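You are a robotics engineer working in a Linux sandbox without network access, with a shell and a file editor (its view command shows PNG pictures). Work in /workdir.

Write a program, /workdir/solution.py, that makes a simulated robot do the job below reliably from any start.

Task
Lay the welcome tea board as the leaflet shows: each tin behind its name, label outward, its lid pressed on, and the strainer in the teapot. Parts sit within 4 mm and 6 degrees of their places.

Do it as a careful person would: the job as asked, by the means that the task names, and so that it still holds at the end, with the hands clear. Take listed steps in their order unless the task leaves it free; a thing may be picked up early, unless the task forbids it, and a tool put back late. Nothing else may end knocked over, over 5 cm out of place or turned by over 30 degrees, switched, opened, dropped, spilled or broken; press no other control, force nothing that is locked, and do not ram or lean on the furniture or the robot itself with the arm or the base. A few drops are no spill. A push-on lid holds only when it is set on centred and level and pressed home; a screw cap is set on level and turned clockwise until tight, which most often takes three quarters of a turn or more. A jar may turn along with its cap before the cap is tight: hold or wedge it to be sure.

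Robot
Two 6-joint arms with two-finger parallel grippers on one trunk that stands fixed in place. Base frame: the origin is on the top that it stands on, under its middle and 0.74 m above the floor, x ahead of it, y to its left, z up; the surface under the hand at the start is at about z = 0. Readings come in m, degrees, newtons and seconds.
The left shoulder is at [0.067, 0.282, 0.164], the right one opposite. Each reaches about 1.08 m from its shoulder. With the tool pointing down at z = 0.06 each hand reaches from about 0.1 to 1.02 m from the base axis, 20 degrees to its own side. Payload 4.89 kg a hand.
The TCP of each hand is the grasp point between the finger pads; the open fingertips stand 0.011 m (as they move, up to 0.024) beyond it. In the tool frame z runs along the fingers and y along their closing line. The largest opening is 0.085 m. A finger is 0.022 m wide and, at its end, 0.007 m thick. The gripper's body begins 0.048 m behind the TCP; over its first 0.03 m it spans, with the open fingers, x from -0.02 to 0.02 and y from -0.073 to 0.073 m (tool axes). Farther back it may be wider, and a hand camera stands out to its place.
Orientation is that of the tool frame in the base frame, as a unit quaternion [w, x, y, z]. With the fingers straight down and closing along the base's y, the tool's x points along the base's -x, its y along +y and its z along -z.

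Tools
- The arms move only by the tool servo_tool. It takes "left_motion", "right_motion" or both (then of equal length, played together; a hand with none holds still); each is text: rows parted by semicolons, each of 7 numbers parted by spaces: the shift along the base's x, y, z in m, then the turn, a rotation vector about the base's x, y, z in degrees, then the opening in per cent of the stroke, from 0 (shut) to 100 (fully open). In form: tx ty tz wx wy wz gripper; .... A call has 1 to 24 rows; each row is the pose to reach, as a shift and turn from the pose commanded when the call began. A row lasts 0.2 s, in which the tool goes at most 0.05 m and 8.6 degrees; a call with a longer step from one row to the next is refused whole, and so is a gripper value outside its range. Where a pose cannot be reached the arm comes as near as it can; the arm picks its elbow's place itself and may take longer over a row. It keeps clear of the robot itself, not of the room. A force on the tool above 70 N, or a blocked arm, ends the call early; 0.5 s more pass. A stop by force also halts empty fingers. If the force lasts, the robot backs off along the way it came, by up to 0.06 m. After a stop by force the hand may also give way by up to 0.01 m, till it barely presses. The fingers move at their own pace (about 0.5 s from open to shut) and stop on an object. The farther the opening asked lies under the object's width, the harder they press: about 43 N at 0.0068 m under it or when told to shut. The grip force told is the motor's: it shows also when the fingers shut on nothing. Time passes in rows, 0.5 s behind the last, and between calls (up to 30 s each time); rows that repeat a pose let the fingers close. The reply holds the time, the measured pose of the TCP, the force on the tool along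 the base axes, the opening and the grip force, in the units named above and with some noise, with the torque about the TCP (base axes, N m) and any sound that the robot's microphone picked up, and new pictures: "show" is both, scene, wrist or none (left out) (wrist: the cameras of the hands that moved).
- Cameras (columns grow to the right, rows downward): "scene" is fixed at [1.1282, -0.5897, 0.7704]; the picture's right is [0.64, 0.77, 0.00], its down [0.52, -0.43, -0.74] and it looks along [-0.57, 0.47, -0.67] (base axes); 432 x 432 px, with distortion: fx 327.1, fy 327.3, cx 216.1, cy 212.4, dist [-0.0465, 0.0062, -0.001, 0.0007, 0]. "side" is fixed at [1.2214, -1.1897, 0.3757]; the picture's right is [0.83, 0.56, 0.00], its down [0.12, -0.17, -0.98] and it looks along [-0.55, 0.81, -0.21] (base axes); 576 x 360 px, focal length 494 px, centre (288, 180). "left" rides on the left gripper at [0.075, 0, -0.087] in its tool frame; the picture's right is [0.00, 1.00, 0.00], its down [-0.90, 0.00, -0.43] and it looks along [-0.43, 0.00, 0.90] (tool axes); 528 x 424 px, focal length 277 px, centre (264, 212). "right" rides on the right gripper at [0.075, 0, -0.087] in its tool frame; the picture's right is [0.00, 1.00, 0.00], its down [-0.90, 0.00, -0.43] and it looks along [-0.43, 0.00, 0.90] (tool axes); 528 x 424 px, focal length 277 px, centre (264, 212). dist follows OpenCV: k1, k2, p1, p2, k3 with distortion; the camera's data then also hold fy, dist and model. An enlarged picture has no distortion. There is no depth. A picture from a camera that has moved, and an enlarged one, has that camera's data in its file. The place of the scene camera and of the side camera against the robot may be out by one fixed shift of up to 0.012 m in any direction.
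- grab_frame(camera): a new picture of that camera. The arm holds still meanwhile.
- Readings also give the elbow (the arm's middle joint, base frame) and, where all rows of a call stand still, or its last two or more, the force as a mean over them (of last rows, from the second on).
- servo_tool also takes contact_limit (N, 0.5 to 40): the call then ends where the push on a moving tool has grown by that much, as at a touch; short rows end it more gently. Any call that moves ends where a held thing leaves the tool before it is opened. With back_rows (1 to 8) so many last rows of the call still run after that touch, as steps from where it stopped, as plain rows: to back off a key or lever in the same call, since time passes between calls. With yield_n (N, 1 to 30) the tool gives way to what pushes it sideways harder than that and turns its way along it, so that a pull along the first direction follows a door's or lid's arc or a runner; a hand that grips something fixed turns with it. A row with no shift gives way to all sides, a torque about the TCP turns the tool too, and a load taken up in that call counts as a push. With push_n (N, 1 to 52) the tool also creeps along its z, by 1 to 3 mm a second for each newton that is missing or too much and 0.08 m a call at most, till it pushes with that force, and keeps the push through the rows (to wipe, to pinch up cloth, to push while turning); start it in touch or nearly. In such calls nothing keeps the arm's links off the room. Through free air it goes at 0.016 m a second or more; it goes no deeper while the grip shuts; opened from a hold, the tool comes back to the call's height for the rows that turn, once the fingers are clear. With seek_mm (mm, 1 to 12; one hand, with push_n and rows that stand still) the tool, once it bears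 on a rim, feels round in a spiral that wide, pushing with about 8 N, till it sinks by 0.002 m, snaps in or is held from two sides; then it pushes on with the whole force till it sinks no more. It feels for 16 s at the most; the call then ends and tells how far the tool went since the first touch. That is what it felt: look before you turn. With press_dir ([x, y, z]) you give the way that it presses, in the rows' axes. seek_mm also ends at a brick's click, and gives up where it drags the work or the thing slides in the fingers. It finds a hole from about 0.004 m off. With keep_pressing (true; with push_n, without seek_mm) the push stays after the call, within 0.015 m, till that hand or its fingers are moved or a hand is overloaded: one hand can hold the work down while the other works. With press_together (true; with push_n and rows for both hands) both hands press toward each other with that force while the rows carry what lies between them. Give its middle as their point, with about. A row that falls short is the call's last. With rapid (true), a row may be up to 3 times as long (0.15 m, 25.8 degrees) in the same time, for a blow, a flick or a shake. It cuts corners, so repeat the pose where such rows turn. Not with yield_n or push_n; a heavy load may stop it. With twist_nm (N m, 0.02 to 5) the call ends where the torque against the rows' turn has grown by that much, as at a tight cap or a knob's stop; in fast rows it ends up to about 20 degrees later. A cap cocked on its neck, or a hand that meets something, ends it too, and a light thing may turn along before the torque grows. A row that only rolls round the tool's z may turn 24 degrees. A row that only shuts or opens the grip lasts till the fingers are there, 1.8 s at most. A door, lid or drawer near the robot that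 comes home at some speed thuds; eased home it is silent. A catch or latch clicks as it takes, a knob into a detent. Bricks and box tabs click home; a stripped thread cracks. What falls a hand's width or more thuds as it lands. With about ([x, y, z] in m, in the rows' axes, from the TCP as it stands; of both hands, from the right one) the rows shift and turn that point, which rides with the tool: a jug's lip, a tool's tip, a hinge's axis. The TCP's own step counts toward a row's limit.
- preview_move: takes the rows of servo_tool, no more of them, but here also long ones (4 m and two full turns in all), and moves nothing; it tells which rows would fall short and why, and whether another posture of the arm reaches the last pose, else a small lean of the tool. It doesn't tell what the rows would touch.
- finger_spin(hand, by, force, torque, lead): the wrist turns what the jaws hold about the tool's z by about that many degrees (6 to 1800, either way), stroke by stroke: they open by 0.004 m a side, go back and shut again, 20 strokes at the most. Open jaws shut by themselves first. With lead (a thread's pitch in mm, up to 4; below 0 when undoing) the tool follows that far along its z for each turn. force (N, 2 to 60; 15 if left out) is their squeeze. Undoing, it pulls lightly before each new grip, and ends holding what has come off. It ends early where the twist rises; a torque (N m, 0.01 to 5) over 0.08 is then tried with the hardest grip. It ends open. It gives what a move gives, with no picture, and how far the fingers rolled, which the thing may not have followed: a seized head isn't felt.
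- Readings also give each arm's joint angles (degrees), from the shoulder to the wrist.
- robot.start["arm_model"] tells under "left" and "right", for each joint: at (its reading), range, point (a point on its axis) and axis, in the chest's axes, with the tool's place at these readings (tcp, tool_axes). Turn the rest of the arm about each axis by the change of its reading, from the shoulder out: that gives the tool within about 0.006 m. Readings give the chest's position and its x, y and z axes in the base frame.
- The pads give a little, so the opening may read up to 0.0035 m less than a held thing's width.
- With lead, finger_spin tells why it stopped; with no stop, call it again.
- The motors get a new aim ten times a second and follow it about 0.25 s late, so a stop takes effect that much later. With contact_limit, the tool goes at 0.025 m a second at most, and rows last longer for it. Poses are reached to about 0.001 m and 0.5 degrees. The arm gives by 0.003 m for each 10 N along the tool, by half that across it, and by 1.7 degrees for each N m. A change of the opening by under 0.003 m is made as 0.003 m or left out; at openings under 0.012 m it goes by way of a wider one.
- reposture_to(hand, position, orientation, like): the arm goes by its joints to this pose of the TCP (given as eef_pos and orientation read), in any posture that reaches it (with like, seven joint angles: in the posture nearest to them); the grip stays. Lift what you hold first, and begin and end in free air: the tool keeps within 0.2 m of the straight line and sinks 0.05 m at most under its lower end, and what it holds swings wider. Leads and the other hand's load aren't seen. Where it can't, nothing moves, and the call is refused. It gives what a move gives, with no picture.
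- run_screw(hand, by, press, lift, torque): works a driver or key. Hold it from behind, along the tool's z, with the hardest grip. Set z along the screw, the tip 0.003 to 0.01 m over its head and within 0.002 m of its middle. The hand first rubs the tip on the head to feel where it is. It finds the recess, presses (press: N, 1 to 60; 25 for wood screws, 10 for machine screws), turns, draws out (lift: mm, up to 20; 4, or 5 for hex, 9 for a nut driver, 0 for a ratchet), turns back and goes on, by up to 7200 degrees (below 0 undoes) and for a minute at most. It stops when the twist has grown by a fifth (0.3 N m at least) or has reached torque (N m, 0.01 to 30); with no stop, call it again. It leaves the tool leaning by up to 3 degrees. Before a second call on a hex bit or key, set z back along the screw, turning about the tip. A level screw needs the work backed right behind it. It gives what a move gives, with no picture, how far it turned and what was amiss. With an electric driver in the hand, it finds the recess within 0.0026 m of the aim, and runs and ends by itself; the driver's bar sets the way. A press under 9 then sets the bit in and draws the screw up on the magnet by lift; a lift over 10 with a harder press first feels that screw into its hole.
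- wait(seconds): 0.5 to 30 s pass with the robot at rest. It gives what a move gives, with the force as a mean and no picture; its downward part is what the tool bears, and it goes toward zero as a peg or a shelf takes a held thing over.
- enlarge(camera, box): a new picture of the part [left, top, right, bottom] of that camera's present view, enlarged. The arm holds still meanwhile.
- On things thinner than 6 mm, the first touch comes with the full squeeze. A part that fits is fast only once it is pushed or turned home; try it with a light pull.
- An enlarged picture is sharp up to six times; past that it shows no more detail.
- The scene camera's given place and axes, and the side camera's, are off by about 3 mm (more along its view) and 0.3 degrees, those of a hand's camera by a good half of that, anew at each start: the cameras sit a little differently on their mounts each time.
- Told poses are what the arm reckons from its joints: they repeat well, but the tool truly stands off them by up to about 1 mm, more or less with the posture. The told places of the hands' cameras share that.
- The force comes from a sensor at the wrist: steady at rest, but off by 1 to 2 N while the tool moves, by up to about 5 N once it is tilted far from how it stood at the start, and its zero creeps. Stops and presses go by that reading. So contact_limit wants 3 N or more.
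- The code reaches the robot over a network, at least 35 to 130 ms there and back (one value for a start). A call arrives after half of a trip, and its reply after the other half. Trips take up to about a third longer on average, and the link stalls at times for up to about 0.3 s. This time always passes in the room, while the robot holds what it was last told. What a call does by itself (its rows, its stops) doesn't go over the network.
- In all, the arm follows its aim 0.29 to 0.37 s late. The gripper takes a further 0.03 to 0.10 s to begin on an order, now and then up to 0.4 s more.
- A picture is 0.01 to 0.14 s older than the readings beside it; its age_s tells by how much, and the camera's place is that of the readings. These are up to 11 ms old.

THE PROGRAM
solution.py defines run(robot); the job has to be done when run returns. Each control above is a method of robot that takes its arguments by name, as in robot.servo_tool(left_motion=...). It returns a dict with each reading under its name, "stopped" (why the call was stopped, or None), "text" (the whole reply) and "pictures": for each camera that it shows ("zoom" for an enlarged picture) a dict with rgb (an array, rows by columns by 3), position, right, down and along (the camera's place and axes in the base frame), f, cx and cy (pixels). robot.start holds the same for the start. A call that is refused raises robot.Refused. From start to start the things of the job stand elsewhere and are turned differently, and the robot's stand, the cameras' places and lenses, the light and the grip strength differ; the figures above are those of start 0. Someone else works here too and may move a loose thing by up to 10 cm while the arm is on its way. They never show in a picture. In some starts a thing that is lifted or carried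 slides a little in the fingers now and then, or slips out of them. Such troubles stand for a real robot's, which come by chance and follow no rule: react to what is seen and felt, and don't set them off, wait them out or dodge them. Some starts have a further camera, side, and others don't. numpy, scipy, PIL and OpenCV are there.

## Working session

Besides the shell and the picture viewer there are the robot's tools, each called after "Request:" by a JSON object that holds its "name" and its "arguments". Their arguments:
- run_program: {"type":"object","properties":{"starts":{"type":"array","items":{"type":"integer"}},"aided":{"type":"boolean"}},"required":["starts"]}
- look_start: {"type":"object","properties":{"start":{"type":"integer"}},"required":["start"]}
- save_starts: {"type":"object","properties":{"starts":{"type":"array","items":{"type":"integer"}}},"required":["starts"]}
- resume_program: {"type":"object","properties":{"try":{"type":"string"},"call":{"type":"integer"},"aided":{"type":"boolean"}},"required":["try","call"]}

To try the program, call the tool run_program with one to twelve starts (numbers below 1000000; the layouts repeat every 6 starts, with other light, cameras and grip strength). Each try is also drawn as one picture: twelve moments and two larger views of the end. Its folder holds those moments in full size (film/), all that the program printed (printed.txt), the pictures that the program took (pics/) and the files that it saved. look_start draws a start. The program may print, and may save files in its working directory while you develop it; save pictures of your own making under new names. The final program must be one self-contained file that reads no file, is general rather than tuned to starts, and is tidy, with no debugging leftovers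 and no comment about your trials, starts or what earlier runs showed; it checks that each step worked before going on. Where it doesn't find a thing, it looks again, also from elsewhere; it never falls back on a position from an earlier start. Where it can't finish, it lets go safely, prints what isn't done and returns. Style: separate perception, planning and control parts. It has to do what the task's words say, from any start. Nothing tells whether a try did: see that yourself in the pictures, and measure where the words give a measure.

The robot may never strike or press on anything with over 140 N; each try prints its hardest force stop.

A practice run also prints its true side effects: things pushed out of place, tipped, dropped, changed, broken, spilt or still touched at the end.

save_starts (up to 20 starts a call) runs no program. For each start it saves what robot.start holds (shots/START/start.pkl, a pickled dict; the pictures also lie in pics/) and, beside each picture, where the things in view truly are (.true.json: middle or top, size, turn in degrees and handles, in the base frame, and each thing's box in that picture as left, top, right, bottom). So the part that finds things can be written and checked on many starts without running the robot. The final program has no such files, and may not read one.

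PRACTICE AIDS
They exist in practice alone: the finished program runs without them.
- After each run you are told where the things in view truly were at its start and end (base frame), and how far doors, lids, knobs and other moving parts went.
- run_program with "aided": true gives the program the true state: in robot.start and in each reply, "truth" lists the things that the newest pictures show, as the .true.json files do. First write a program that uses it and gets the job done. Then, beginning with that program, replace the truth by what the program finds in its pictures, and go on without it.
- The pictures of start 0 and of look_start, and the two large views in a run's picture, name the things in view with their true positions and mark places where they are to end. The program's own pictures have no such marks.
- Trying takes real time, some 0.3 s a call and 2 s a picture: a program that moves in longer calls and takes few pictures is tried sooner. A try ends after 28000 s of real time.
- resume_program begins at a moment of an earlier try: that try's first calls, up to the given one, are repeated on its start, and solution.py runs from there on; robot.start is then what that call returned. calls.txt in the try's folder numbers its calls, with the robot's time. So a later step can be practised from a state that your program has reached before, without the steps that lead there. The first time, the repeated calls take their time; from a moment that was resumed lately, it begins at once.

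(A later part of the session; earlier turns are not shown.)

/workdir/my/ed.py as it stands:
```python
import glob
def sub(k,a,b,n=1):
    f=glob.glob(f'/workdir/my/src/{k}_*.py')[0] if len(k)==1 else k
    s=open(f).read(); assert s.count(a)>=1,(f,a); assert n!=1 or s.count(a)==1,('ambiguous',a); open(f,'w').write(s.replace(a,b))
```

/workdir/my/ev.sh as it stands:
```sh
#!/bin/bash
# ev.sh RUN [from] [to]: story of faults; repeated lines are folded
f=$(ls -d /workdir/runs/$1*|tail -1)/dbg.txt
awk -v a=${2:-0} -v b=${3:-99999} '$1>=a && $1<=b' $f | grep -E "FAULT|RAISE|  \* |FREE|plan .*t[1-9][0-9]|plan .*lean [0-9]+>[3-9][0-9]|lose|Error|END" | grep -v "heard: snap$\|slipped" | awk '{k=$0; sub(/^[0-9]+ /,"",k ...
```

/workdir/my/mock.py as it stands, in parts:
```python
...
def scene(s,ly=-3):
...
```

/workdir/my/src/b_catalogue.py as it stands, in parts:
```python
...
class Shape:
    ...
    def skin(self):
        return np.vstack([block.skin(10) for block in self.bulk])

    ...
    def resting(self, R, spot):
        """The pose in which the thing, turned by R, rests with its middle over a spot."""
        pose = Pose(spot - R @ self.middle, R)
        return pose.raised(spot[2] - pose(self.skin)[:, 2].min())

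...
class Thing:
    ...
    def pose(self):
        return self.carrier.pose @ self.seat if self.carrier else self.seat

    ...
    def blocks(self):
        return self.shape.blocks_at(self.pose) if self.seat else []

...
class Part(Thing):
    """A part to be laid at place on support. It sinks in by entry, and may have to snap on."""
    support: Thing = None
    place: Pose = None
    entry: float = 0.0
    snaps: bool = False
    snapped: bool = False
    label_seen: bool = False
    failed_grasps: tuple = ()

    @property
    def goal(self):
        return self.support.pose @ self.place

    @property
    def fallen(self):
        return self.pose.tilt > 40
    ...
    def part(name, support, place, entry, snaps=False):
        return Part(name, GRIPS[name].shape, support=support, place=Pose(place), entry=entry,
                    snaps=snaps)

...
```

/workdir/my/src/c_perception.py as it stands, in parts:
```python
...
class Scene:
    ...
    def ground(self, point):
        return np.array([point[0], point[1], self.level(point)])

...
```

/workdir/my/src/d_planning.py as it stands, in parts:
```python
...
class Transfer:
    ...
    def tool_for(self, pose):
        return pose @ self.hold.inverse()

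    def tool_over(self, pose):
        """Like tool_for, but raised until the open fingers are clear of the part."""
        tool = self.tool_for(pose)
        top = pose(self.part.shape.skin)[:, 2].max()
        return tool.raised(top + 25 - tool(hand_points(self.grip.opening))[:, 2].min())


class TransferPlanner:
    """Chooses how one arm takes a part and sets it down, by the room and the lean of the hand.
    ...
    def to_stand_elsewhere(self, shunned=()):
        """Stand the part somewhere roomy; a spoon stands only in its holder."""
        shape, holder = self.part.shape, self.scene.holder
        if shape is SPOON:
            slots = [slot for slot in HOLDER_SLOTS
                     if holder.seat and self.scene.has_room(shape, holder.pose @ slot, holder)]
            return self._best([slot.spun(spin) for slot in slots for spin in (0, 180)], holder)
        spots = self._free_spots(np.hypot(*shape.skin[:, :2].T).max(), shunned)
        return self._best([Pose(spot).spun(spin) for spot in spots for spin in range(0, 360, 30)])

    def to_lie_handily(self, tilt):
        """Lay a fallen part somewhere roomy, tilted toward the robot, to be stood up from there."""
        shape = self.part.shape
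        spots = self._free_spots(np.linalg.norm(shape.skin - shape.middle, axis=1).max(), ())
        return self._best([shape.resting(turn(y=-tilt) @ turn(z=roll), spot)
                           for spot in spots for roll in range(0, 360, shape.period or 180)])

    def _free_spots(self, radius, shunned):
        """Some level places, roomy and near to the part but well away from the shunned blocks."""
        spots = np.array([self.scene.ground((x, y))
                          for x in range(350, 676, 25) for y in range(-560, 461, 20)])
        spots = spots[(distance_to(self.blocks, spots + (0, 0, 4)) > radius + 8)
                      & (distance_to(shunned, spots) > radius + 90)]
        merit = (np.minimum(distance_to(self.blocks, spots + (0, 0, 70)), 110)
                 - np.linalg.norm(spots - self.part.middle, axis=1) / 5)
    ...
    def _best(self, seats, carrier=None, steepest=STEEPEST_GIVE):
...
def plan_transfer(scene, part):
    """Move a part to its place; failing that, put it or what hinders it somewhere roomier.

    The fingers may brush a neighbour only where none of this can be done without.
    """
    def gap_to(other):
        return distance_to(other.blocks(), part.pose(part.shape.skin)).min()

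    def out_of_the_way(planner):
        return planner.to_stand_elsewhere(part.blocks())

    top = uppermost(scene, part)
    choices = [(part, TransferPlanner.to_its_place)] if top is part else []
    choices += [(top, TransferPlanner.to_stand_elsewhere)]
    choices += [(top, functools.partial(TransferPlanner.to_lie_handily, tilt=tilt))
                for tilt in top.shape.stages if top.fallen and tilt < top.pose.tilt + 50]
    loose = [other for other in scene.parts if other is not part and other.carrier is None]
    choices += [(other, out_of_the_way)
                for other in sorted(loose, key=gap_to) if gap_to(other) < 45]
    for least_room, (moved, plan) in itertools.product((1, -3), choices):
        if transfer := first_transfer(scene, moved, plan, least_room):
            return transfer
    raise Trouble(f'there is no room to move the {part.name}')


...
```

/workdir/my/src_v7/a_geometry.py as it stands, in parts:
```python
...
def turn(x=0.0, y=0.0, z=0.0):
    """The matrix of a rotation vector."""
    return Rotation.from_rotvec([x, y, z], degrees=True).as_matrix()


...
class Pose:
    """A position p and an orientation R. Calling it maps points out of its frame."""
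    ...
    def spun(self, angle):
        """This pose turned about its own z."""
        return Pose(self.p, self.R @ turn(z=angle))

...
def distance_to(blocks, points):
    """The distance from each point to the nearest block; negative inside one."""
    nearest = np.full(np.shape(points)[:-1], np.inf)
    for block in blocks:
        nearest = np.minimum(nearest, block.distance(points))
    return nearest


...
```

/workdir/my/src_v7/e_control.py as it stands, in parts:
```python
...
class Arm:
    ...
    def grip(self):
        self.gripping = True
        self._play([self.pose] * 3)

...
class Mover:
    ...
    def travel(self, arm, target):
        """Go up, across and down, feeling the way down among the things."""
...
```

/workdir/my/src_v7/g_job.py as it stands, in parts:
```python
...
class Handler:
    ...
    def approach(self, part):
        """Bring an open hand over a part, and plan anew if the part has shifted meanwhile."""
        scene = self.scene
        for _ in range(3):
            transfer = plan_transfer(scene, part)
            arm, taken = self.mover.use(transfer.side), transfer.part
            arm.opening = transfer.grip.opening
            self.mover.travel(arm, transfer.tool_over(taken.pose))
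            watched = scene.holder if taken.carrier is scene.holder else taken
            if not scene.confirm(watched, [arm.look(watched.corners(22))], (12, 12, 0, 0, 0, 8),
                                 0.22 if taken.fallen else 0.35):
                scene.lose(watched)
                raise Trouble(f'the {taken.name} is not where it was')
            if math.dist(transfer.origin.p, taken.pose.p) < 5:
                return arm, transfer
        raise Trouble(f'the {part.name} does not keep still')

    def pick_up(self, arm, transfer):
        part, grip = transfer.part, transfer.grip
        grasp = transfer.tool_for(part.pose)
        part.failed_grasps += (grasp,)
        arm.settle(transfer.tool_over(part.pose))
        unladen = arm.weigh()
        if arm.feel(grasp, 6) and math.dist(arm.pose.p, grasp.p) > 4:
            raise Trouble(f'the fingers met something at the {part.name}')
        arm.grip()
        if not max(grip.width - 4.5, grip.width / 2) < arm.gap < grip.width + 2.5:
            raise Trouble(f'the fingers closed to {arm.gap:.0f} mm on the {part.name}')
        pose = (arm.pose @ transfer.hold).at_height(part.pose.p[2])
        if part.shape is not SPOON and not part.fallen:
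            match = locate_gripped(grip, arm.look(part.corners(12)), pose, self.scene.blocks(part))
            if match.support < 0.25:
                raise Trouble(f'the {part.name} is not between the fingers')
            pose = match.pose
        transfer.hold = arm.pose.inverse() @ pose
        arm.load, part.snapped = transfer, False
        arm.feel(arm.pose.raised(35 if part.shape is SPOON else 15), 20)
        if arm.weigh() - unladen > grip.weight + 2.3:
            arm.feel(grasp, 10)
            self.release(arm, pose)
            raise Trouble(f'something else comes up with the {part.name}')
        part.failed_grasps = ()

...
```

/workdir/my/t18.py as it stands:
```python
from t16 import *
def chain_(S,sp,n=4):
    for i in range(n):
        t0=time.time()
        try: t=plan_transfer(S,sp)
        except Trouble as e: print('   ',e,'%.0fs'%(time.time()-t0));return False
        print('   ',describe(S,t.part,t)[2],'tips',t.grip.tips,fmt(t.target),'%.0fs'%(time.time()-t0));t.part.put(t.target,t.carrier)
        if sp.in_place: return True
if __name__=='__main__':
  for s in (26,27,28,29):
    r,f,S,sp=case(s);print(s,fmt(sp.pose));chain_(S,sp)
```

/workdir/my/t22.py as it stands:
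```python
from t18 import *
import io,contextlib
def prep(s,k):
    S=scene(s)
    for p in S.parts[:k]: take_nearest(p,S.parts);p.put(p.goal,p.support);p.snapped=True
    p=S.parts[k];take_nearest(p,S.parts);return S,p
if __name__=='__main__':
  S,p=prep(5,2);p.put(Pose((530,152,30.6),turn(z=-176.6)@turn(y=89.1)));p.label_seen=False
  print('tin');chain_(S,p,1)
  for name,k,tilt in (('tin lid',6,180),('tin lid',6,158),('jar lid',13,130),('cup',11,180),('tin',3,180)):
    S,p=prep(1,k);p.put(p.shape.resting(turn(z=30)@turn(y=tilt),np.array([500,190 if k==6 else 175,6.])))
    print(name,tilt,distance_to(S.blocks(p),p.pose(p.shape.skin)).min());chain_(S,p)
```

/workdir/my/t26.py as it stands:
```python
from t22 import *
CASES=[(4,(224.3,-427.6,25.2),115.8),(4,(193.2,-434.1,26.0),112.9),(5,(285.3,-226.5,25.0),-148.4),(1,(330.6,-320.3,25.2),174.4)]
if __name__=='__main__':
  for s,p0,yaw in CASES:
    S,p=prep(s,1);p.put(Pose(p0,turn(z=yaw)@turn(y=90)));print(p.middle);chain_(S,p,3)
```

Request:
{"name": "run_program", "arguments": {"starts": [28,31,37,49,34,42], "aided": true}}

```text
start 28: the program ran to its end; ended at 579 s after 222 calls; force stops 0; side effects: none; picture: runs/030_start28/film.png
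truly, at the start (base frame, m): bamboo tea board middle [0.495, -0.074, 0.027], turned 84.0 degrees; small water bottle middle [0.406, -0.498, 0.076], turned 90.0 degrees; small water bottle middle [0.406, -0.342, 0.076], turned 90.0 degrees; sencha tea tin middle [0.374, 0.365, 0.041], turned 100.0 degrees; breakfast tea tin middle [0.4, 0.211, 0.041], turned 100.0 degrees; jasmine tea tin middle [0.387, 0.288, 0.041], turned 100.0 degrees; teapot middle [0.543, -0.423, 0.047], turned 90.0 degrees; tea strainer middle [0.438, -0.42, 0.032], turned 90.0 degrees; teapot lid middle [0.633, -0.495, 0.022], turned 90.0 degrees; tea cup middle [0.481, 0.224, 0.032], turned 100.0 degrees; tea cup middle [0.468, 0.303, 0.032], turned 100.0 degrees; sugar jar middle [0.454, 0.381, 0.029], turned 100.0 degrees; sugar jar lid middle [0.54, 0.352, 0.022], turned 100.0 degrees; sugar spoon middle [0.629, -0.418, 0.064], turned 90.0 degrees; sugar spoon middle [0.63, -0.354, 0.064], turned 90.0 degrees; tin lid middle [0.627, 0.253, 0.013], turned -170.0 degrees
truly, at the end (base frame, m): bamboo tea board middle [0.495, -0.074, 0.027], turned 84.0 degrees; small water bottle middle [0.194, -0.262, 0.025], turned -55.0 degrees; small water bottle middle [0.408, -0.141, 0.08], turned -15.0 degrees; sencha tea tin middle [0.374, 0.365, 0.041], turned 100.0 degrees; breakfast tea tin middle [0.4, 0.211, 0.041], turned 100.0 degrees; jasmine tea tin middle [0.387, 0.288, 0.041], turned 100.0 degrees; teapot middle [0.543, -0.423, 0.047], turned 90.0 degrees; tea strainer middle [0.439, -0.42, 0.032], turned 90.0 degrees; teapot lid middle [0.633, -0.495, 0.022], turned 90.0 degrees; tea cup middle [0.481, 0.224, 0.032], turned 100.0 degrees; tea cup middle [0.468, 0.303, 0.032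], turned 100.0 degrees; sugar jar middle [0.454, 0.381, 0.029], turned 100.0 degrees; sugar jar lid middle [0.54, 0.352, 0.022], turned 100.0 degrees; sugar spoon middle [0.629, -0.418, 0.064], turned 90.0 degrees; sugar spoon middle [0.63, -0.354, 0.064], turned 90.0 degrees; tin lid middle [0.627, 0.253, 0.013], turned -170.0 degrees
trouble: the bottle slipped out of the fingers
trouble: the bottle slipped out of the fingers
trouble: there is no room to move the bottle
trouble: there is no room to move the bottle
trouble: there is no room to move the bottle
trouble: there is no room to move the bottle
trouble: there is no room to move the bottle
trouble: there is no room to move the bottle
trouble: there is no room to move the bottle
not done: laying the bottle, laying the sencha tin, laying the breakfast tin, laying the jasmine tin, laying the tin lid, laying the tin lid, laying the tin lid, laying the teapot, laying the strainer, laying the cup, laying the cup, laying the sugar jar, laying the jar lid, laying the teapot lid, laying the spoon, laying the spoon

start 31: the program crashed; ended at 989 s after 420 calls; force stops 0; side effects: none; picture: runs/030_start31/film.png
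truly, at the start (base frame, m): bamboo tea board middle [0.424, -0.077, 0.027], turned 91.0 degrees; small water bottle middle [0.369, -0.512, 0.076], turned 82.0 degrees; small water bottle middle [0.391, -0.358, 0.076], turned 82.0 degrees; sencha tea tin middle [0.395, 0.389, 0.041], turned 83.0 degrees; breakfast tea tin middle [0.376, 0.234, 0.041], turned 83.0 degrees; jasmine tea tin middle [0.385, 0.312, 0.041], turned 83.0 degrees; teapot middle [0.515, -0.457, 0.047], turned 82.0 degrees; tea strainer middle [0.412, -0.44, 0.032], turned 82.0 degrees; teapot lid middle [0.594, -0.54, 0.022], turned 82.0 degrees; tea cup middle [0.457, 0.223, 0.032], turned 83.0 degrees; tea cup middle [0.467, 0.304, 0.032], turned 83.0 degrees; sugar jar middle [0.476, 0.382, 0.029], turned 83.0 degrees; sugar jar lid middle [0.55, 0.33, 0.022], turned 83.0 degrees; sugar spoon middle [0.602, -0.464, 0.064], turned 82.0 degrees; sugar spoon middle [0.611, -0.4, 0.064], turned 82.0 degrees; tin lid middle [0.606, 0.211, 0.013], turned 173.0 degrees
truly, at the end (base frame, m): bamboo tea board middle [0.424, -0.077, 0.027], turned 91.0 degrees; small water bottle middle [0.178, -0.405, 0.024], turned -162.0 degrees; small water bottle middle [0.301, -0.153, 0.052], turned -83.0 degrees; sencha tea tin middle [0.395, 0.389, 0.041], turned 83.0 degrees; breakfast tea tin middle [0.376, 0.234, 0.041], turned 83.0 degrees; jasmine tea tin middle [0.385, 0.312, 0.041], turned 83.0 degrees; teapot middle [0.515, -0.457, 0.047], turned 82.0 degrees; tea strainer middle [0.414, -0.44, 0.032], turned 83.0 degrees; teapot lid middle [0.594, -0.54, 0.022], turned 82.0 degrees; tea cup middle [0.457, 0.223, 0.032], turned 83.0 degrees; tea cup middle [0.467, 0.304, 0.032], turned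 83.0 degrees; sugar jar middle [0.476, 0.382, 0.029], turned 83.0 degrees; sugar jar lid middle [0.55, 0.33, 0.022], turned 83.0 degrees; sugar spoon middle [0.602, -0.464, 0.064], turned 82.0 degrees; sugar spoon middle [0.611, -0.4, 0.064], turned 82.0 degrees; tin lid middle [0.606, 0.211, 0.013], turned 173.0 degrees
trouble: the bottle slipped out of the fingers
trouble: the bottle slipped out of the fingers
trouble: the right hand met something on its way down
trouble: the right hand met something on its way down
trouble: the right hand met something on its way down
trouble: the right hand met something on its way down
trouble: the right hand met something on its way down
trouble: the bottle slipped out of the fingers
trouble: the right arm did not arrive: no way there
trouble: the right arm did not arrive: no way there
trouble: the right arm did not arrive: no way there
trouble: the right arm did not arrive: no way there
trouble: the right arm did not arrive: no way there
trouble: the right arm did not arrive: no way there
trouble: the right arm did not arrive: no way there
dev cap

start 37: the program ran to its end; ended at 311 s after 166 calls; force stops 0; side effects: none; picture: runs/030_start37/film.png
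truly, at the start (base frame, m): bamboo tea board middle [0.424, -0.077, 0.027], turned 91.0 degrees; small water bottle middle [0.369, -0.512, 0.076], turned 82.0 degrees; small water bottle middle [0.391, -0.358, 0.076], turned 82.0 degrees; sencha tea tin middle [0.395, 0.389, 0.041], turned 83.0 degrees; breakfast tea tin middle [0.376, 0.234, 0.041], turned 83.0 degrees; jasmine tea tin middle [0.385, 0.312, 0.041], turned 83.0 degrees; teapot middle [0.515, -0.457, 0.047], turned 82.0 degrees; tea strainer middle [0.412, -0.44, 0.032], turned 82.0 degrees; teapot lid middle [0.594, -0.54, 0.022], turned 82.0 degrees; tea cup middle [0.457, 0.223, 0.032], turned 83.0 degrees; tea cup middle [0.467, 0.304, 0.032], turned 83.0 degrees; sugar jar middle [0.476, 0.382, 0.029], turned 83.0 degrees; sugar jar lid middle [0.55, 0.33, 0.022], turned 83.0 degrees; sugar spoon middle [0.602, -0.464, 0.064], turned 82.0 degrees; sugar spoon middle [0.611, -0.4, 0.064], turned 82.0 degrees; tin lid middle [0.606, 0.211, 0.013], turned 173.0 degrees
truly, at the end (base frame, m): bamboo tea board middle [0.424, -0.077, 0.027], turned 91.0 degrees; small water bottle middle [0.347, -0.232, 0.08], turned 124.0 degrees; small water bottle middle [0.345, -0.153, 0.08], turned 82.0 degrees; sencha tea tin middle [0.395, 0.389, 0.041], turned 83.0 degrees; breakfast tea tin middle [0.376, 0.234, 0.041], turned 83.0 degrees; jasmine tea tin middle [0.385, 0.312, 0.041], turned 83.0 degrees; teapot middle [0.515, -0.457, 0.047], turned 82.0 degrees; tea strainer middle [0.412, -0.44, 0.032], turned 82.0 degrees; teapot lid middle [0.594, -0.54, 0.022], turned 82.0 degrees; tea cup middle [0.457, 0.223, 0.032], turned 83.0 degrees; tea cup middle [0.467, 0.304, 0.032], turned 83.0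 degrees; sugar jar middle [0.476, 0.382, 0.029], turned 83.0 degrees; sugar jar lid middle [0.55, 0.33, 0.022], turned 83.0 degrees; sugar spoon middle [0.602, -0.464, 0.064], turned 82.0 degrees; sugar spoon middle [0.611, -0.4, 0.064], turned 82.0 degrees; tin lid middle [0.606, 0.211, 0.013], turned 173.0 degrees
trouble: the bottle slipped out of the fingers
trouble: the bottle slipped out of the fingers
not done: laying the sencha tin, laying the breakfast tin, laying the jasmine tin, laying the tin lid, laying the tin lid, laying the tin lid, laying the teapot, laying the strainer, laying the cup, laying the cup, laying the sugar jar, laying the jar lid, laying the teapot lid, laying the spoon, laying the spoon

start 49: the program ran to its end; ended at 602 s after 240 calls; force stops 0; side effects: none; picture: runs/030_start49/film.png
truly, at the start (base frame, m): bamboo tea board middle [0.424, -0.077, 0.027], turned 91.0 degrees; small water bottle middle [0.369, -0.512, 0.076], turned 82.0 degrees; small water bottle middle [0.391, -0.358, 0.076], turned 82.0 degrees; sencha tea tin middle [0.395, 0.389, 0.041], turned 83.0 degrees; breakfast tea tin middle [0.376, 0.234, 0.041], turned 83.0 degrees; jasmine tea tin middle [0.385, 0.312, 0.041], turned 83.0 degrees; teapot middle [0.515, -0.457, 0.047], turned 82.0 degrees; tea strainer middle [0.412, -0.44, 0.032], turned 82.0 degrees; teapot lid middle [0.594, -0.54, 0.022], turned 82.0 degrees; tea cup middle [0.457, 0.223, 0.032], turned 83.0 degrees; tea cup middle [0.467, 0.304, 0.032], turned 83.0 degrees; sugar jar middle [0.476, 0.382, 0.029], turned 83.0 degrees; sugar jar lid middle [0.55, 0.33, 0.022], turned 83.0 degrees; sugar spoon middle [0.602, -0.464, 0.064], turned 82.0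 degrees; sugar spoon middle [0.611, -0.4, 0.064], turned 82.0 degrees; tin lid middle [0.606, 0.211, 0.013], turned 173.0 degrees
truly, at the end (base frame, m): bamboo tea board middle [0.424, -0.077, 0.027], turned 91.0 degrees; small water bottle middle [0.184, -0.41, 0.024], turned 37.0 degrees; small water bottle middle [0.345, -0.152, 0.08], turned -125.0 degrees; sencha tea tin middle [0.395, 0.389, 0.041], turned 83.0 degrees; breakfast tea tin middle [0.376, 0.234, 0.041], turned 83.0 degrees; jasmine tea tin middle [0.385, 0.312, 0.041], turned 83.0 degrees; teapot middle [0.515, -0.457, 0.047], turned 82.0 degrees; tea strainer middle [0.412, -0.439, 0.032], turned 82.0 degrees; teapot lid middle [0.594, -0.54, 0.022], turned 82.0 degrees; tea cup middle [0.457, 0.223, 0.032], turned 83.0 degrees; tea cup middle [0.467, 0.304, 0.032], turned 83.0 degrees; sugar jar middle [0.476, 0.382, 0.029], turned 83.0 degrees; sugar jar lid middle [0.55, 0.33, 0.022], turned 83.0 degrees; sugar spoon middle [0.602, -0.464, 0.064], turned 82.0 degrees; sugar spoon middle [0.611, -0.4, 0.064], turned 82.0 degrees; tin lid middle [0.606, 0.211, 0.013], turned 173.0 degrees
trouble: the bottle slipped out of the fingers
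trouble: the bottle slipped out of the fingers
trouble: the right arm did not arrive: no way there
trouble: the right arm did not arrive: no way there
trouble: the right arm did not arrive: no way there
trouble: the right arm did not arrive: no way there
trouble: the right arm did not arrive: no way there
trouble: the right arm did not arrive: no way there
trouble: the right arm did not arrive: no way there
not done: laying the bottle, laying the sencha tin, laying the breakfast tin, laying the jasmine tin, laying the tin lid, laying the tin lid, laying the tin lid, laying the teapot, laying the strainer, laying the cup, laying the cup, laying the sugar jar, laying the jar lid, laying the teapot lid, laying the spoon, laying the spoon

start 34: the program ran to its end; ended at 297 s after 162 calls; force stops 0; side effects: none; picture: runs/030_start34/film.png
truly, at the start (base frame, m): bamboo tea board middle [0.495, -0.074, 0.027], turned 84.0 degrees; small water bottle middle [0.406, -0.498, 0.076], turned 90.0 degrees; small water bottle middle [0.406, -0.342, 0.076], turned 90.0 degrees; sencha tea tin middle [0.374, 0.365, 0.041], turned 100.0 degrees; breakfast tea tin middle [0.4, 0.211, 0.041], turned 100.0 degrees; jasmine tea tin middle [0.387, 0.288, 0.041], turned 100.0 degrees; teapot middle [0.543, -0.423, 0.047], turned 90.0 degrees; tea strainer middle [0.438, -0.42, 0.032], turned 90.0 degrees; teapot lid middle [0.633, -0.495, 0.022], turned 90.0 degrees; tea cup middle [0.481, 0.224, 0.032], turned 100.0 degrees; tea cup middle [0.468, 0.304, 0.032], turned 100.0 degrees; sugar jar middle [0.454, 0.381, 0.029], turned 100.0 degrees; sugar jar lid middle [0.539, 0.352, 0.022], turned 100.0 degrees; sugar spoon middle [0.63, -0.418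, 0.064], turned 90.0 degrees; sugar spoon middle [0.63, -0.354, 0.064], turned 90.0 degrees; tin lid middle [0.627, 0.254, 0.013], turned -170.0 degrees
truly, at the end (base frame, m): bamboo tea board middle [0.495, -0.074, 0.027], turned 84.0 degrees; small water bottle middle [0.4, -0.22, 0.08], turned 88.0 degrees; small water bottle middle [0.408, -0.14, 0.08], turned -163.0 degrees; sencha tea tin middle [0.374, 0.365, 0.041], turned 100.0 degrees; breakfast tea tin middle [0.4, 0.211, 0.041], turned 100.0 degrees; jasmine tea tin middle [0.387, 0.288, 0.041], turned 100.0 degrees; teapot middle [0.543, -0.423, 0.047], turned 90.0 degrees; tea strainer middle [0.438, -0.42, 0.032], turned 90.0 degrees; teapot lid middle [0.633, -0.495, 0.022], turned 90.0 degrees; tea cup middle [0.481, 0.224, 0.032], turned 100.0 degrees; tea cup middle [0.468, 0.304, 0.032], turned 100.0 degrees; sugar jar middle [0.454, 0.381, 0.029], turned 100.0 degrees; sugar jar lid middle [0.539, 0.352, 0.022], turned 100.0 degrees; sugar spoon middle [0.63, -0.418, 0.064], turned 90.0 degrees; sugar spoon middle [0.63, -0.354, 0.064], turned 90.0 degrees; tin lid middle [0.627, 0.254, 0.013], turned -170.0 degrees
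trouble: the bottle slipped out of the fingers
trouble: the bottle slipped out of the fingers
not done: laying the sencha tin, laying the breakfast tin, laying the jasmine tin, laying the tin lid, laying the tin lid, laying the tin lid, laying the teapot, laying the strainer, laying the cup, laying the cup, laying the sugar jar, laying the jar lid, laying the teapot lid, laying the spoon, laying the spoon

start 42: the program crashed; ended at 1104 s after 420 calls; force stops 0; side effects: none; picture: runs/030_start42/film.png
truly, at the start (base frame, m): bamboo tea board middle [0.494, -0.08, 0.027], turned 85.0 degrees; small water bottle middle [0.373, -0.503, 0.076], turned 84.0 degrees; small water bottle middle [0.389, -0.348, 0.076], turned 84.0 degrees; sencha tea tin middle [0.377, 0.391, 0.041], turned 89.0 degrees; breakfast tea tin middle [0.374, 0.235, 0.041], turned 89.0 degrees; jasmine tea tin middle [0.375, 0.313, 0.041], turned 89.0 degrees; teapot middle [0.517, -0.442, 0.047], turned 84.0 degrees; tea strainer middle [0.413, -0.429, 0.032], turned 84.0 degrees; teapot lid middle [0.599, -0.523, 0.022], turned 84.0 degrees; tea cup middle [0.456, 0.233, 0.032], turned 89.0 degrees; tea cup middle [0.457, 0.314, 0.032], turned 89.0 degrees; sugar jar middle [0.459, 0.393, 0.029], turned 89.0 degrees; sugar jar lid middle [0.537, 0.348, 0.022], turned 89.0 degrees; sugar spoon middle [0.604, -0.446, 0.064], turned 84.0 degrees; sugar spoon middle [0.611, -0.382, 0.064], turned 84.0 degrees; tin lid middle [0.605, 0.235, 0.013], turned 179.0 degrees
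truly, at the end (base frame, m): bamboo tea board middle [0.494, -0.08, 0.027], turned 85.0 degrees; small water bottle middle [0.182, -0.565, 0.025], turned -127.0 degrees; small water bottle middle [0.408, -0.148, 0.08], turned 76.0 degrees; sencha tea tin middle [0.377, 0.391, 0.041], turned 89.0 degrees; breakfast tea tin middle [0.374, 0.235, 0.041], turned 89.0 degrees; jasmine tea tin middle [0.375, 0.313, 0.041], turned 89.0 degrees; teapot middle [0.518, -0.442, 0.047], turned 84.0 degrees; tea strainer middle [0.441, -0.43, 0.032], turned 74.0 degrees; teapot lid middle [0.599, -0.523, 0.022], turned 84.0 degrees; tea cup middle [0.456, 0.233, 0.032], turned 89.0 degrees; tea cup middle [0.457, 0.314, 0.032], turned 89.0 degrees; sugar jar middle [0.459, 0.393, 0.029], turned 89.0 degrees; sugar jar lid middle [0.537, 0.348, 0.022], turned 89.0 degrees; sugar spoon middle [0.604, -0.446, 0.064], turned 84.0 degrees; sugar spoon middle [0.611, -0.382, 0.064], turned 84.0 degrees; tin lid middle [0.605, 0.235, 0.013], turned 179.0 degrees
trouble: the bottle slipped out of the fingers
trouble: the bottle slipped out of the fingers
trouble: there is no room to move the bottle
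trouble: there is no room to move the bottle
trouble: there is no room to move the bottle
trouble: there is no room to move the bottle
trouble: there is no room to move the bottle
trouble: there is no room to move the bottle
dev cap
```

```bash
cd /workdir/my; for s in 28 31 42 49; do echo == $s; ./ev.sh 030_start$s | head -20 | cut -c1-190; done
```

```text
== 28
44 FAULT bottle (408.0,-141.1,51.9|-5.6,t0.5) row 8/10
44 lose bottle
58 plan bottle right FREE (386.2,-133.7,46.7|83.7,t90.3)>(675.0,-200.0,0.0|30.0,t0.0) yaw 84>30 lean 48>42 2.4s
112 FAULT bottle (402.3,-388.5,79.4|-5.8,t0.2) row 5/14
112 lose bottle
135 RAISE there is no room to move the bottle
145 RAISE there is no room to move the bottle
222 END cpu 233
== 31
45 FAULT bottle (362.0,-230.3,49.7|0.6,t0.0) row 5/11
45 lose bottle
59 plan bottle right FREE (390.2,-298.1,42.5|-95.5,t98.3)>(650.0,-260.0,0.0|150.0,t0.0) yaw -93>135 lean 35>66 3.4s
93   * stopped in row 14 (right hand): the held thing left the tool; the commanded pose is now the measured one | 
93 lose bottle
134 RAISE the right hand met something on its way down
183 RAISE the right hand met something on its way down
303 FAULT bottle (345.8,-233.8,79.5|0.7,t0.2) row 11/14
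326 plan bottle right FREE (155.7,-338.9,24.7|-72.3,t90.3)>(400.0,-380.0,6.0|-60.0,t0.0) yaw -72>-90 lean 42>60 4.6s
327   *  | right hand out of reach, approached as far as the arm can: row 13 (row 13: the arm would meet the robot's body; short by 0.007 m and 4.0 de
328   *  | right hand out of reach, approached as far as the arm can: row 1 (row 1: the arm would meet the robot's body; short by 0.006 m and 3.0 degr
328 RAISE the right arm did not arrive: no way there
340 RAISE the right arm did not arrive: no way there
421 END cpu 350
== 42
45 FAULT bottle (400.7,-234.8,48.8|-5.0,t0.3) row 4/10
45 lose bottle
60 plan bottle right FREE (390.8,-300.7,52.8|82.6,t97.5)>(350.0,100.0,0.0|90.0,t0.0) yaw 83>90 lean 62>36 3.6s
123 FAULT bottle (386.8,-367.6,79.0|-11.9,t0.3) row 6/14
123 lose bottle
137 lose strainer
154 RAISE there is no room to move the bottle
177 lose strainer
267 RAISE there is no room to move the bottle
421 END cpu 552
== 49
44 FAULT bottle (344.3,-152.5,51.8|0.6,t0.3) row 7/10
44 lose bottle
66 plan bottle right FREE (347.2,-288.0,24.3|-121.4,t90.0)>(650.0,-260.0,0.0|150.0,t0.0) yaw 59>-45 lean 19>78 3.1s
119 FAULT bottle (347.9,-287.9,79.0|0.9,t0.3) row 9/14
119 lose bottle
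139 plan bottle right FREE (225.5,-464.8,25.7|127.5,t91.2)>(720.0,-260.0,24.5|180.0,t90.0) yaw -52>0 lean 41>42 4.8s
140   *  | right hand out of reach, approached as far as the arm can: row 9 (row 9: the arm would meet the robot's body; short by 0.021 m and 7.0 degr
141   *  | right hand out of reach, approached as far as the arm can: row 1 (row 1: the arm would meet the robot's body; short by 0.01 m and 4.0 degre
141 RAISE the right arm did not arrive: no way there
153 RAISE the right arm did not arrive: no way there
240 END cpu 193
```

```bash
cd /workdir/my; python3 - <<'E'
from ed import sub
sub('d',"""        spots = self._free_spots(np.hypot(*shape.skin[:, :2].T).max(), shunned)
        return self._best([Pose(spot).spun(spin) for spot in spots for spin in range(0, 360, 30)])

    def to_lie_handily(self, tilt):
        \"\"\"Lay a fallen part somewhere roomy, tilted toward the robot, to be stood up from there.\"\"\"
        shape = self.part.shape
        spots = self._free_spots(np.linalg.norm(shape.skin - shape.middle, axis=1).max(), ())
        return self._best([shape.resting(turn(y=-tilt) @ turn(z=roll), spot)
                           for spot in spots for roll in range(0, 360, shape.period or 180)])

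    def _free_spots(self, radius, shunned):
        \"\"\"Some level places, roomy and near to the part but well away from the shunned blocks.\"\"\"
        spots = np.array([self.scene.ground((x, y))
                          for x in range(350, 676, 25) for y in range(-560, 461, 20)])
        spots = spots[(distance_to(self.blocks, spots + (0, 0, 4)) > radius + 8)
                      & (distance_to(shunned, spots) > radius + 90)]
""","""        spots = self._free_spots(np.eye(3), shunned)
        return self._best([Pose(spot).spun(spin) for spot in spots for spin in range(0, 360, 30)])

    def to_lie_handily(self, tilt, azimuth):
        \"\"\"Lay a fallen part somewhere roomy, its top toward the robot or aside, for a new grasp.\"\"\"
        shape, R = self.part.shape, turn(z=azimuth) @ turn(y=-tilt)
        return self._best([shape.resting(R @ turn(z=roll), spot) for spot in self._free_spots(R)
                           for roll in range(0, 360, shape.period or 180)])

    def _free_spots(self, R, shunned=()):
        \"\"\"Level places for the part turned by R: roomy, near, and far from the shunned blocks.\"\"\"
        shape = self.part.shape
        radius = np.hypot(*shape.skin[:, :2].T).max()
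        reach = R[:, 2] * (1, 1, 0) * max(0, shape.height / 2 - radius)
        spots = np.array([self.scene.ground((x, y)) for y in range(-560, 461, 20)
                          for x in range(350, 676, 25) if x + abs(reach[0]) < 690])
        ends = np.array([spots + share * reach + (0, 0, 4) for share in (-1, 0, 1)])
        spots = spots[(distance_to(self.blocks, ends).min(0) > radius + 8)
                      & (distance_to(shunned, spots) > radius + 90)]
""")
sub('d',"""    choices += [(top, functools.partial(TransferPlanner.to_lie_handily, tilt=tilt))
                for tilt in top.shape.stages if top.fallen and tilt < top.pose.tilt + 50]
""","""    choices += [(top, functools.partial(TransferPlanner.to_lie_handily, tilt=tilt, azimuth=azimuth))
                for azimuth in (0, 90, -90) for tilt in top.shape.stages
                if top.fallen and tilt < top.pose.tilt + 50]
""")
sub('g',"""            arm.opening = transfer.grip.opening
            self.mover.travel(arm, transfer.tool_over(taken.pose))
""","""            arm.opening = transfer.grip.opening
            taken.failed_grasps += (transfer.tool_for(taken.pose),)
            self.mover.travel(arm, transfer.tool_over(taken.pose))
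""")
sub('g',"""        part.failed_grasps += (grasp,)
""","")
E
sed -i 's/failed_grasps/tried_grasps/' src/*.py; grep -n tried_grasps src/*; python3 t26.py; python3 t22.py
```

```text
src/b_catalogue.py:410:    tried_grasps: tuple = ()
src/d_planning.py:241:                                                 in map(take.offset_to, self.part.tried_grasps))
src/g_job.py:34:            taken.tried_grasps += (transfer.tool_for(taken.pose),)
src/g_job.py:68:        part.tried_grasps = ()
[ 193.83 -364.58   25.2 ]
    bottle        right FREE yaw   -64>  -60 lean  30> 90 hand  26  48 arm  39  29 min  -1 h 196 tips 52 (675.0,-160.0,0.0|90.0,t0.0) 6s
    bottle        right  yaw    -6>   -6 lean   6>  6 hand 100  25 arm  22  77 min  22 h 186 tips 118 (399.2,-219.8,10.0|-6.0,t0.0) 0s
[ 165.96 -369.62   26.  ]
    bottle        left  FREE yaw   -67>    0 lean  32> 32 hand  51  12 arm  63  17 min  17 h 293 tips 52 (670.0,160.0,24.5|180.0,t90.0) 28s
    bottle        left  FREE yaw    -0>   45 lean  28> 66 hand  14  46 arm  25  21 min  15 h 193 tips 52 (600.0,160.0,0.0|-150.0,t0.0) 3s
    bottle        left   yaw    -6>   -6 lean   0>  0 hand  99  25 arm  38  80 min  38 h 313 tips 118 (399.2,-219.8,10.0|-6.0,t0.0) 0s
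[ 225.68 -263.18   25.  ]
    bottle        left  FREE yaw    32>   -0 lean  15> 15 hand  12  14 arm  25   6 min   6 h 268 tips 52 (420.0,460.0,24.5|180.0,t90.0) 10s
    bottle        left  FREE yaw    -0>    0 lean  30> 90 hand  16  24 arm  35  29 min -100 h 238 tips 52 (575.0,260.0,6.0|-150.0,t0.0) 2s
    bottle        left   yaw   -43>  -43 lean  12> 12 hand  79  26 arm  44  81 min  44 h 314 tips 118 (411.5,-237.7,10.0|2.0,t0.0) 5s
[ 260.93 -313.47   25.2 ]
    bottle        right FREE yaw    -6>  -60 lean  30> 90 hand   6  46 arm  17  29 min   5 h 202 tips 52 (650.0,-180.0,0.0|90.0,t0.0) 1s
    bottle        right  yaw     1>    1 lean   0>  0 hand 100  25 arm  22  79 min  22 h 185 tips 118 (346.7,-233.4,10.0|1.0,t0.0) 0s
tin
    cup           left  FREE yaw   -58>  -60 lean   6>  6 hand  11  33 arm  51  22 min  22 h 129 tips 35 (675.0,100.0,0.0|-0.0,t0.0) 3s
tin lid 180 -2.384000839758123
    tin lid       left  FREE yaw   -30>  -60 lean   0>  0 hand  10  25 arm  39  25 min  25 h 102 tips 5 (575.0,240.0,20.0|-0.0,t180.0) 8s
    tin lid       left  FREE yaw    -0>   -0 lean  18> 72 hand  12   4 arm  27  23 min  20 h 68 tips 5 (607.0,300.0,26.0|180.0,t90.0) 6s
    tin lid       left  FREE yaw    -0>   60 lean  30> 60 hand   7  17 arm  27  21 min  17 h 82 tips 5 (675.0,80.0,0.0|-120.0,t0.0) 3s
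    tin lid       left   yaw   -14>  -14 lean  18> 18 hand  50   5 arm  12  37 min  12 h 129 tips 5 (342.4,11.6,70.0|1.0,t0.0) 2s
tin lid 158 -2.763444184609472
    tin lid       left  FREE yaw   -28>  -60 lean  19> 12 hand   8  30 arm  52  23 min  23 h 106 tips 5 (575.0,240.0,20.0|-0.0,t180.0) 9s
    tin lid       left  FREE yaw    -0>   -0 lean  18> 72 hand  12   4 arm  27  23 min  20 h 68 tips 5 (607.0,300.0,26.0|180.0,t90.0) 6s
    tin lid       left  FREE yaw    -0>   60 lean  30> 60 hand   7  17 arm  27  21 min  17 h 82 tips 5 (675.0,80.0,0.0|-120.0,t0.0) 2s
    tin lid       left   yaw   -14>  -14 lean  18> 18 hand  50   5 arm  12  37 min  12 h 129 tips 5 (342.4,11.6,70.0|1.0,t0.0) 2s
jar lid 130 -3.1166078950223373
    jar lid       left  FREE yaw    20> -135 lean  66> 66 hand  19  21 arm  16  15 min   6 h 95 tips 15.5 (650.0,60.0,0.0|-150.0,t0.0) 8s
    jar lid       left   yaw     1>    1 lean  18> 18 hand  22   8 arm  19  74 min  19 h 118 tips 15.5 (499.2,84.3,49.0|1.0,t0.0) 2s
cup 180 -2.616536435579615
    cup           left  FREE yaw    30>   -0 lean  30> 60 hand  10  19 arm  58  19 min  19 h 86 tips 35 (426.0,260.0,33.5|-0.0,t90.0) 11s
    cup           left  FREE yaw    -0>  -90 lean  18> 72 hand  17  22 arm  43  38 min  25 h 96 tips 35 (425.0,280.0,6.0|90.0,t0.0) 2s
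    cup           left   yaw   -44>  -44 lean   0>  0 hand  42  10 arm  47  54 min  47 h 101 tips 35 (500.4,16.3,10.0|1.0,t0.0) 0s
tin 180 -3.4189564664490377
    cup           left  FREE yaw   -44>  -45 lean   0>  0 hand  17  16 arm  51  86 min  48 h 99 tips 35 (350.0,160.0,0.0|-0.0,t0.0) 3s
    breakfast tin left  FREE yaw    30>   -0 lean  60> 60 hand  13  16 arm  22  16 min  16 h 89 tips 30 (550.0,240.0,75.0|-0.0,t180.0) 1s
    breakfast tin left  FREE yaw    -0>   -0 lean  60> 60 hand  16  16 arm  16  16 min  16 h 89 tips 30 (550.0,240.0,75.0|-0.0,t180.0) 1s
    breakfast tin left  FREE yaw    -0>   -0 lean  60> 60 hand  16  16 arm  16  16 min  16 h 89 tips 30 (550.0,240.0,75.0|-0.0,t180.0) 1s
```

```bash
cd /workdir/my; awk 'length>100{print FILENAME": "FNR": "length}' src/*.py; ./build.sh final; python3 -m pyflakes ../solution.py 2>&1 | head; python3 - <<'E'
import ast,re,collections
s=open('/workdir/solution.py').read();t=ast.parse(s)
names=set()
for n in ast.walk(t):
    if isinstance(n,(ast.FunctionDef,ast.ClassDef)): names.add(n.name)
    if isinstance(n,ast.Name) and isinstance(n.ctx,ast.Store): names.add(n.id)
    if isinstance(n,ast.Attribute) and isinstance(n.ctx,ast.Store): names.add(n.attr)
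    if isinstance(n,ast.arg): names.add(n.arg)
print([n for n in names if len(re.findall(r'\b'+n+r'\b',s))<2])
E
sed -n 288,308p src/c_perception.py; python3 mock.py > mock_new3.txt; diff <(sed 's/ [0-9.]*s$//' mock_new2.txt | grep -v total) <(sed 's/ [0-9.]*s$//' mock_new3.txt | grep -v total); cp -r src src_v8; ./build.sh
```

```text
2247 solution.py
python3.13: No module named pyflakes
['__matmul__', 'run', '__call__']

    def refine(self, guess, frame, delta, spreads, outlines):
        """Least squares on the nearest edges, starting from an offset to the guess."""
        for reach in (3.5, 2.5, 2.0, 1.5):
            jacobian, misfit, strength = self._edge_misfits(guess.nudged(frame, delta), frame,
                                                            outlines, reach)
            step = self._robust_step(jacobian[:, :6], misfit, strength, reach, delta, spreads)
            delta = delta + step
        pose = guess.nudged(frame, delta)
        return Match(pose, self.support(pose, outlines), self.paint(pose))

    def support(self, pose, outlines):
        """The share of the expected edges that the views show, weighted by their strength."""
        return float(self._agreements(pose, outlines).mean())

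    def evidence(self, pose):
        """Like support, but it also grows with the length of the edges that are explained."""
        return float((self._agreements(pose, self.outlines(pose)) - 0.25).sum())

    def _agreements(self, pose, outlines):
        agreements = [np.zeros(5)]
2339 solution.py
```

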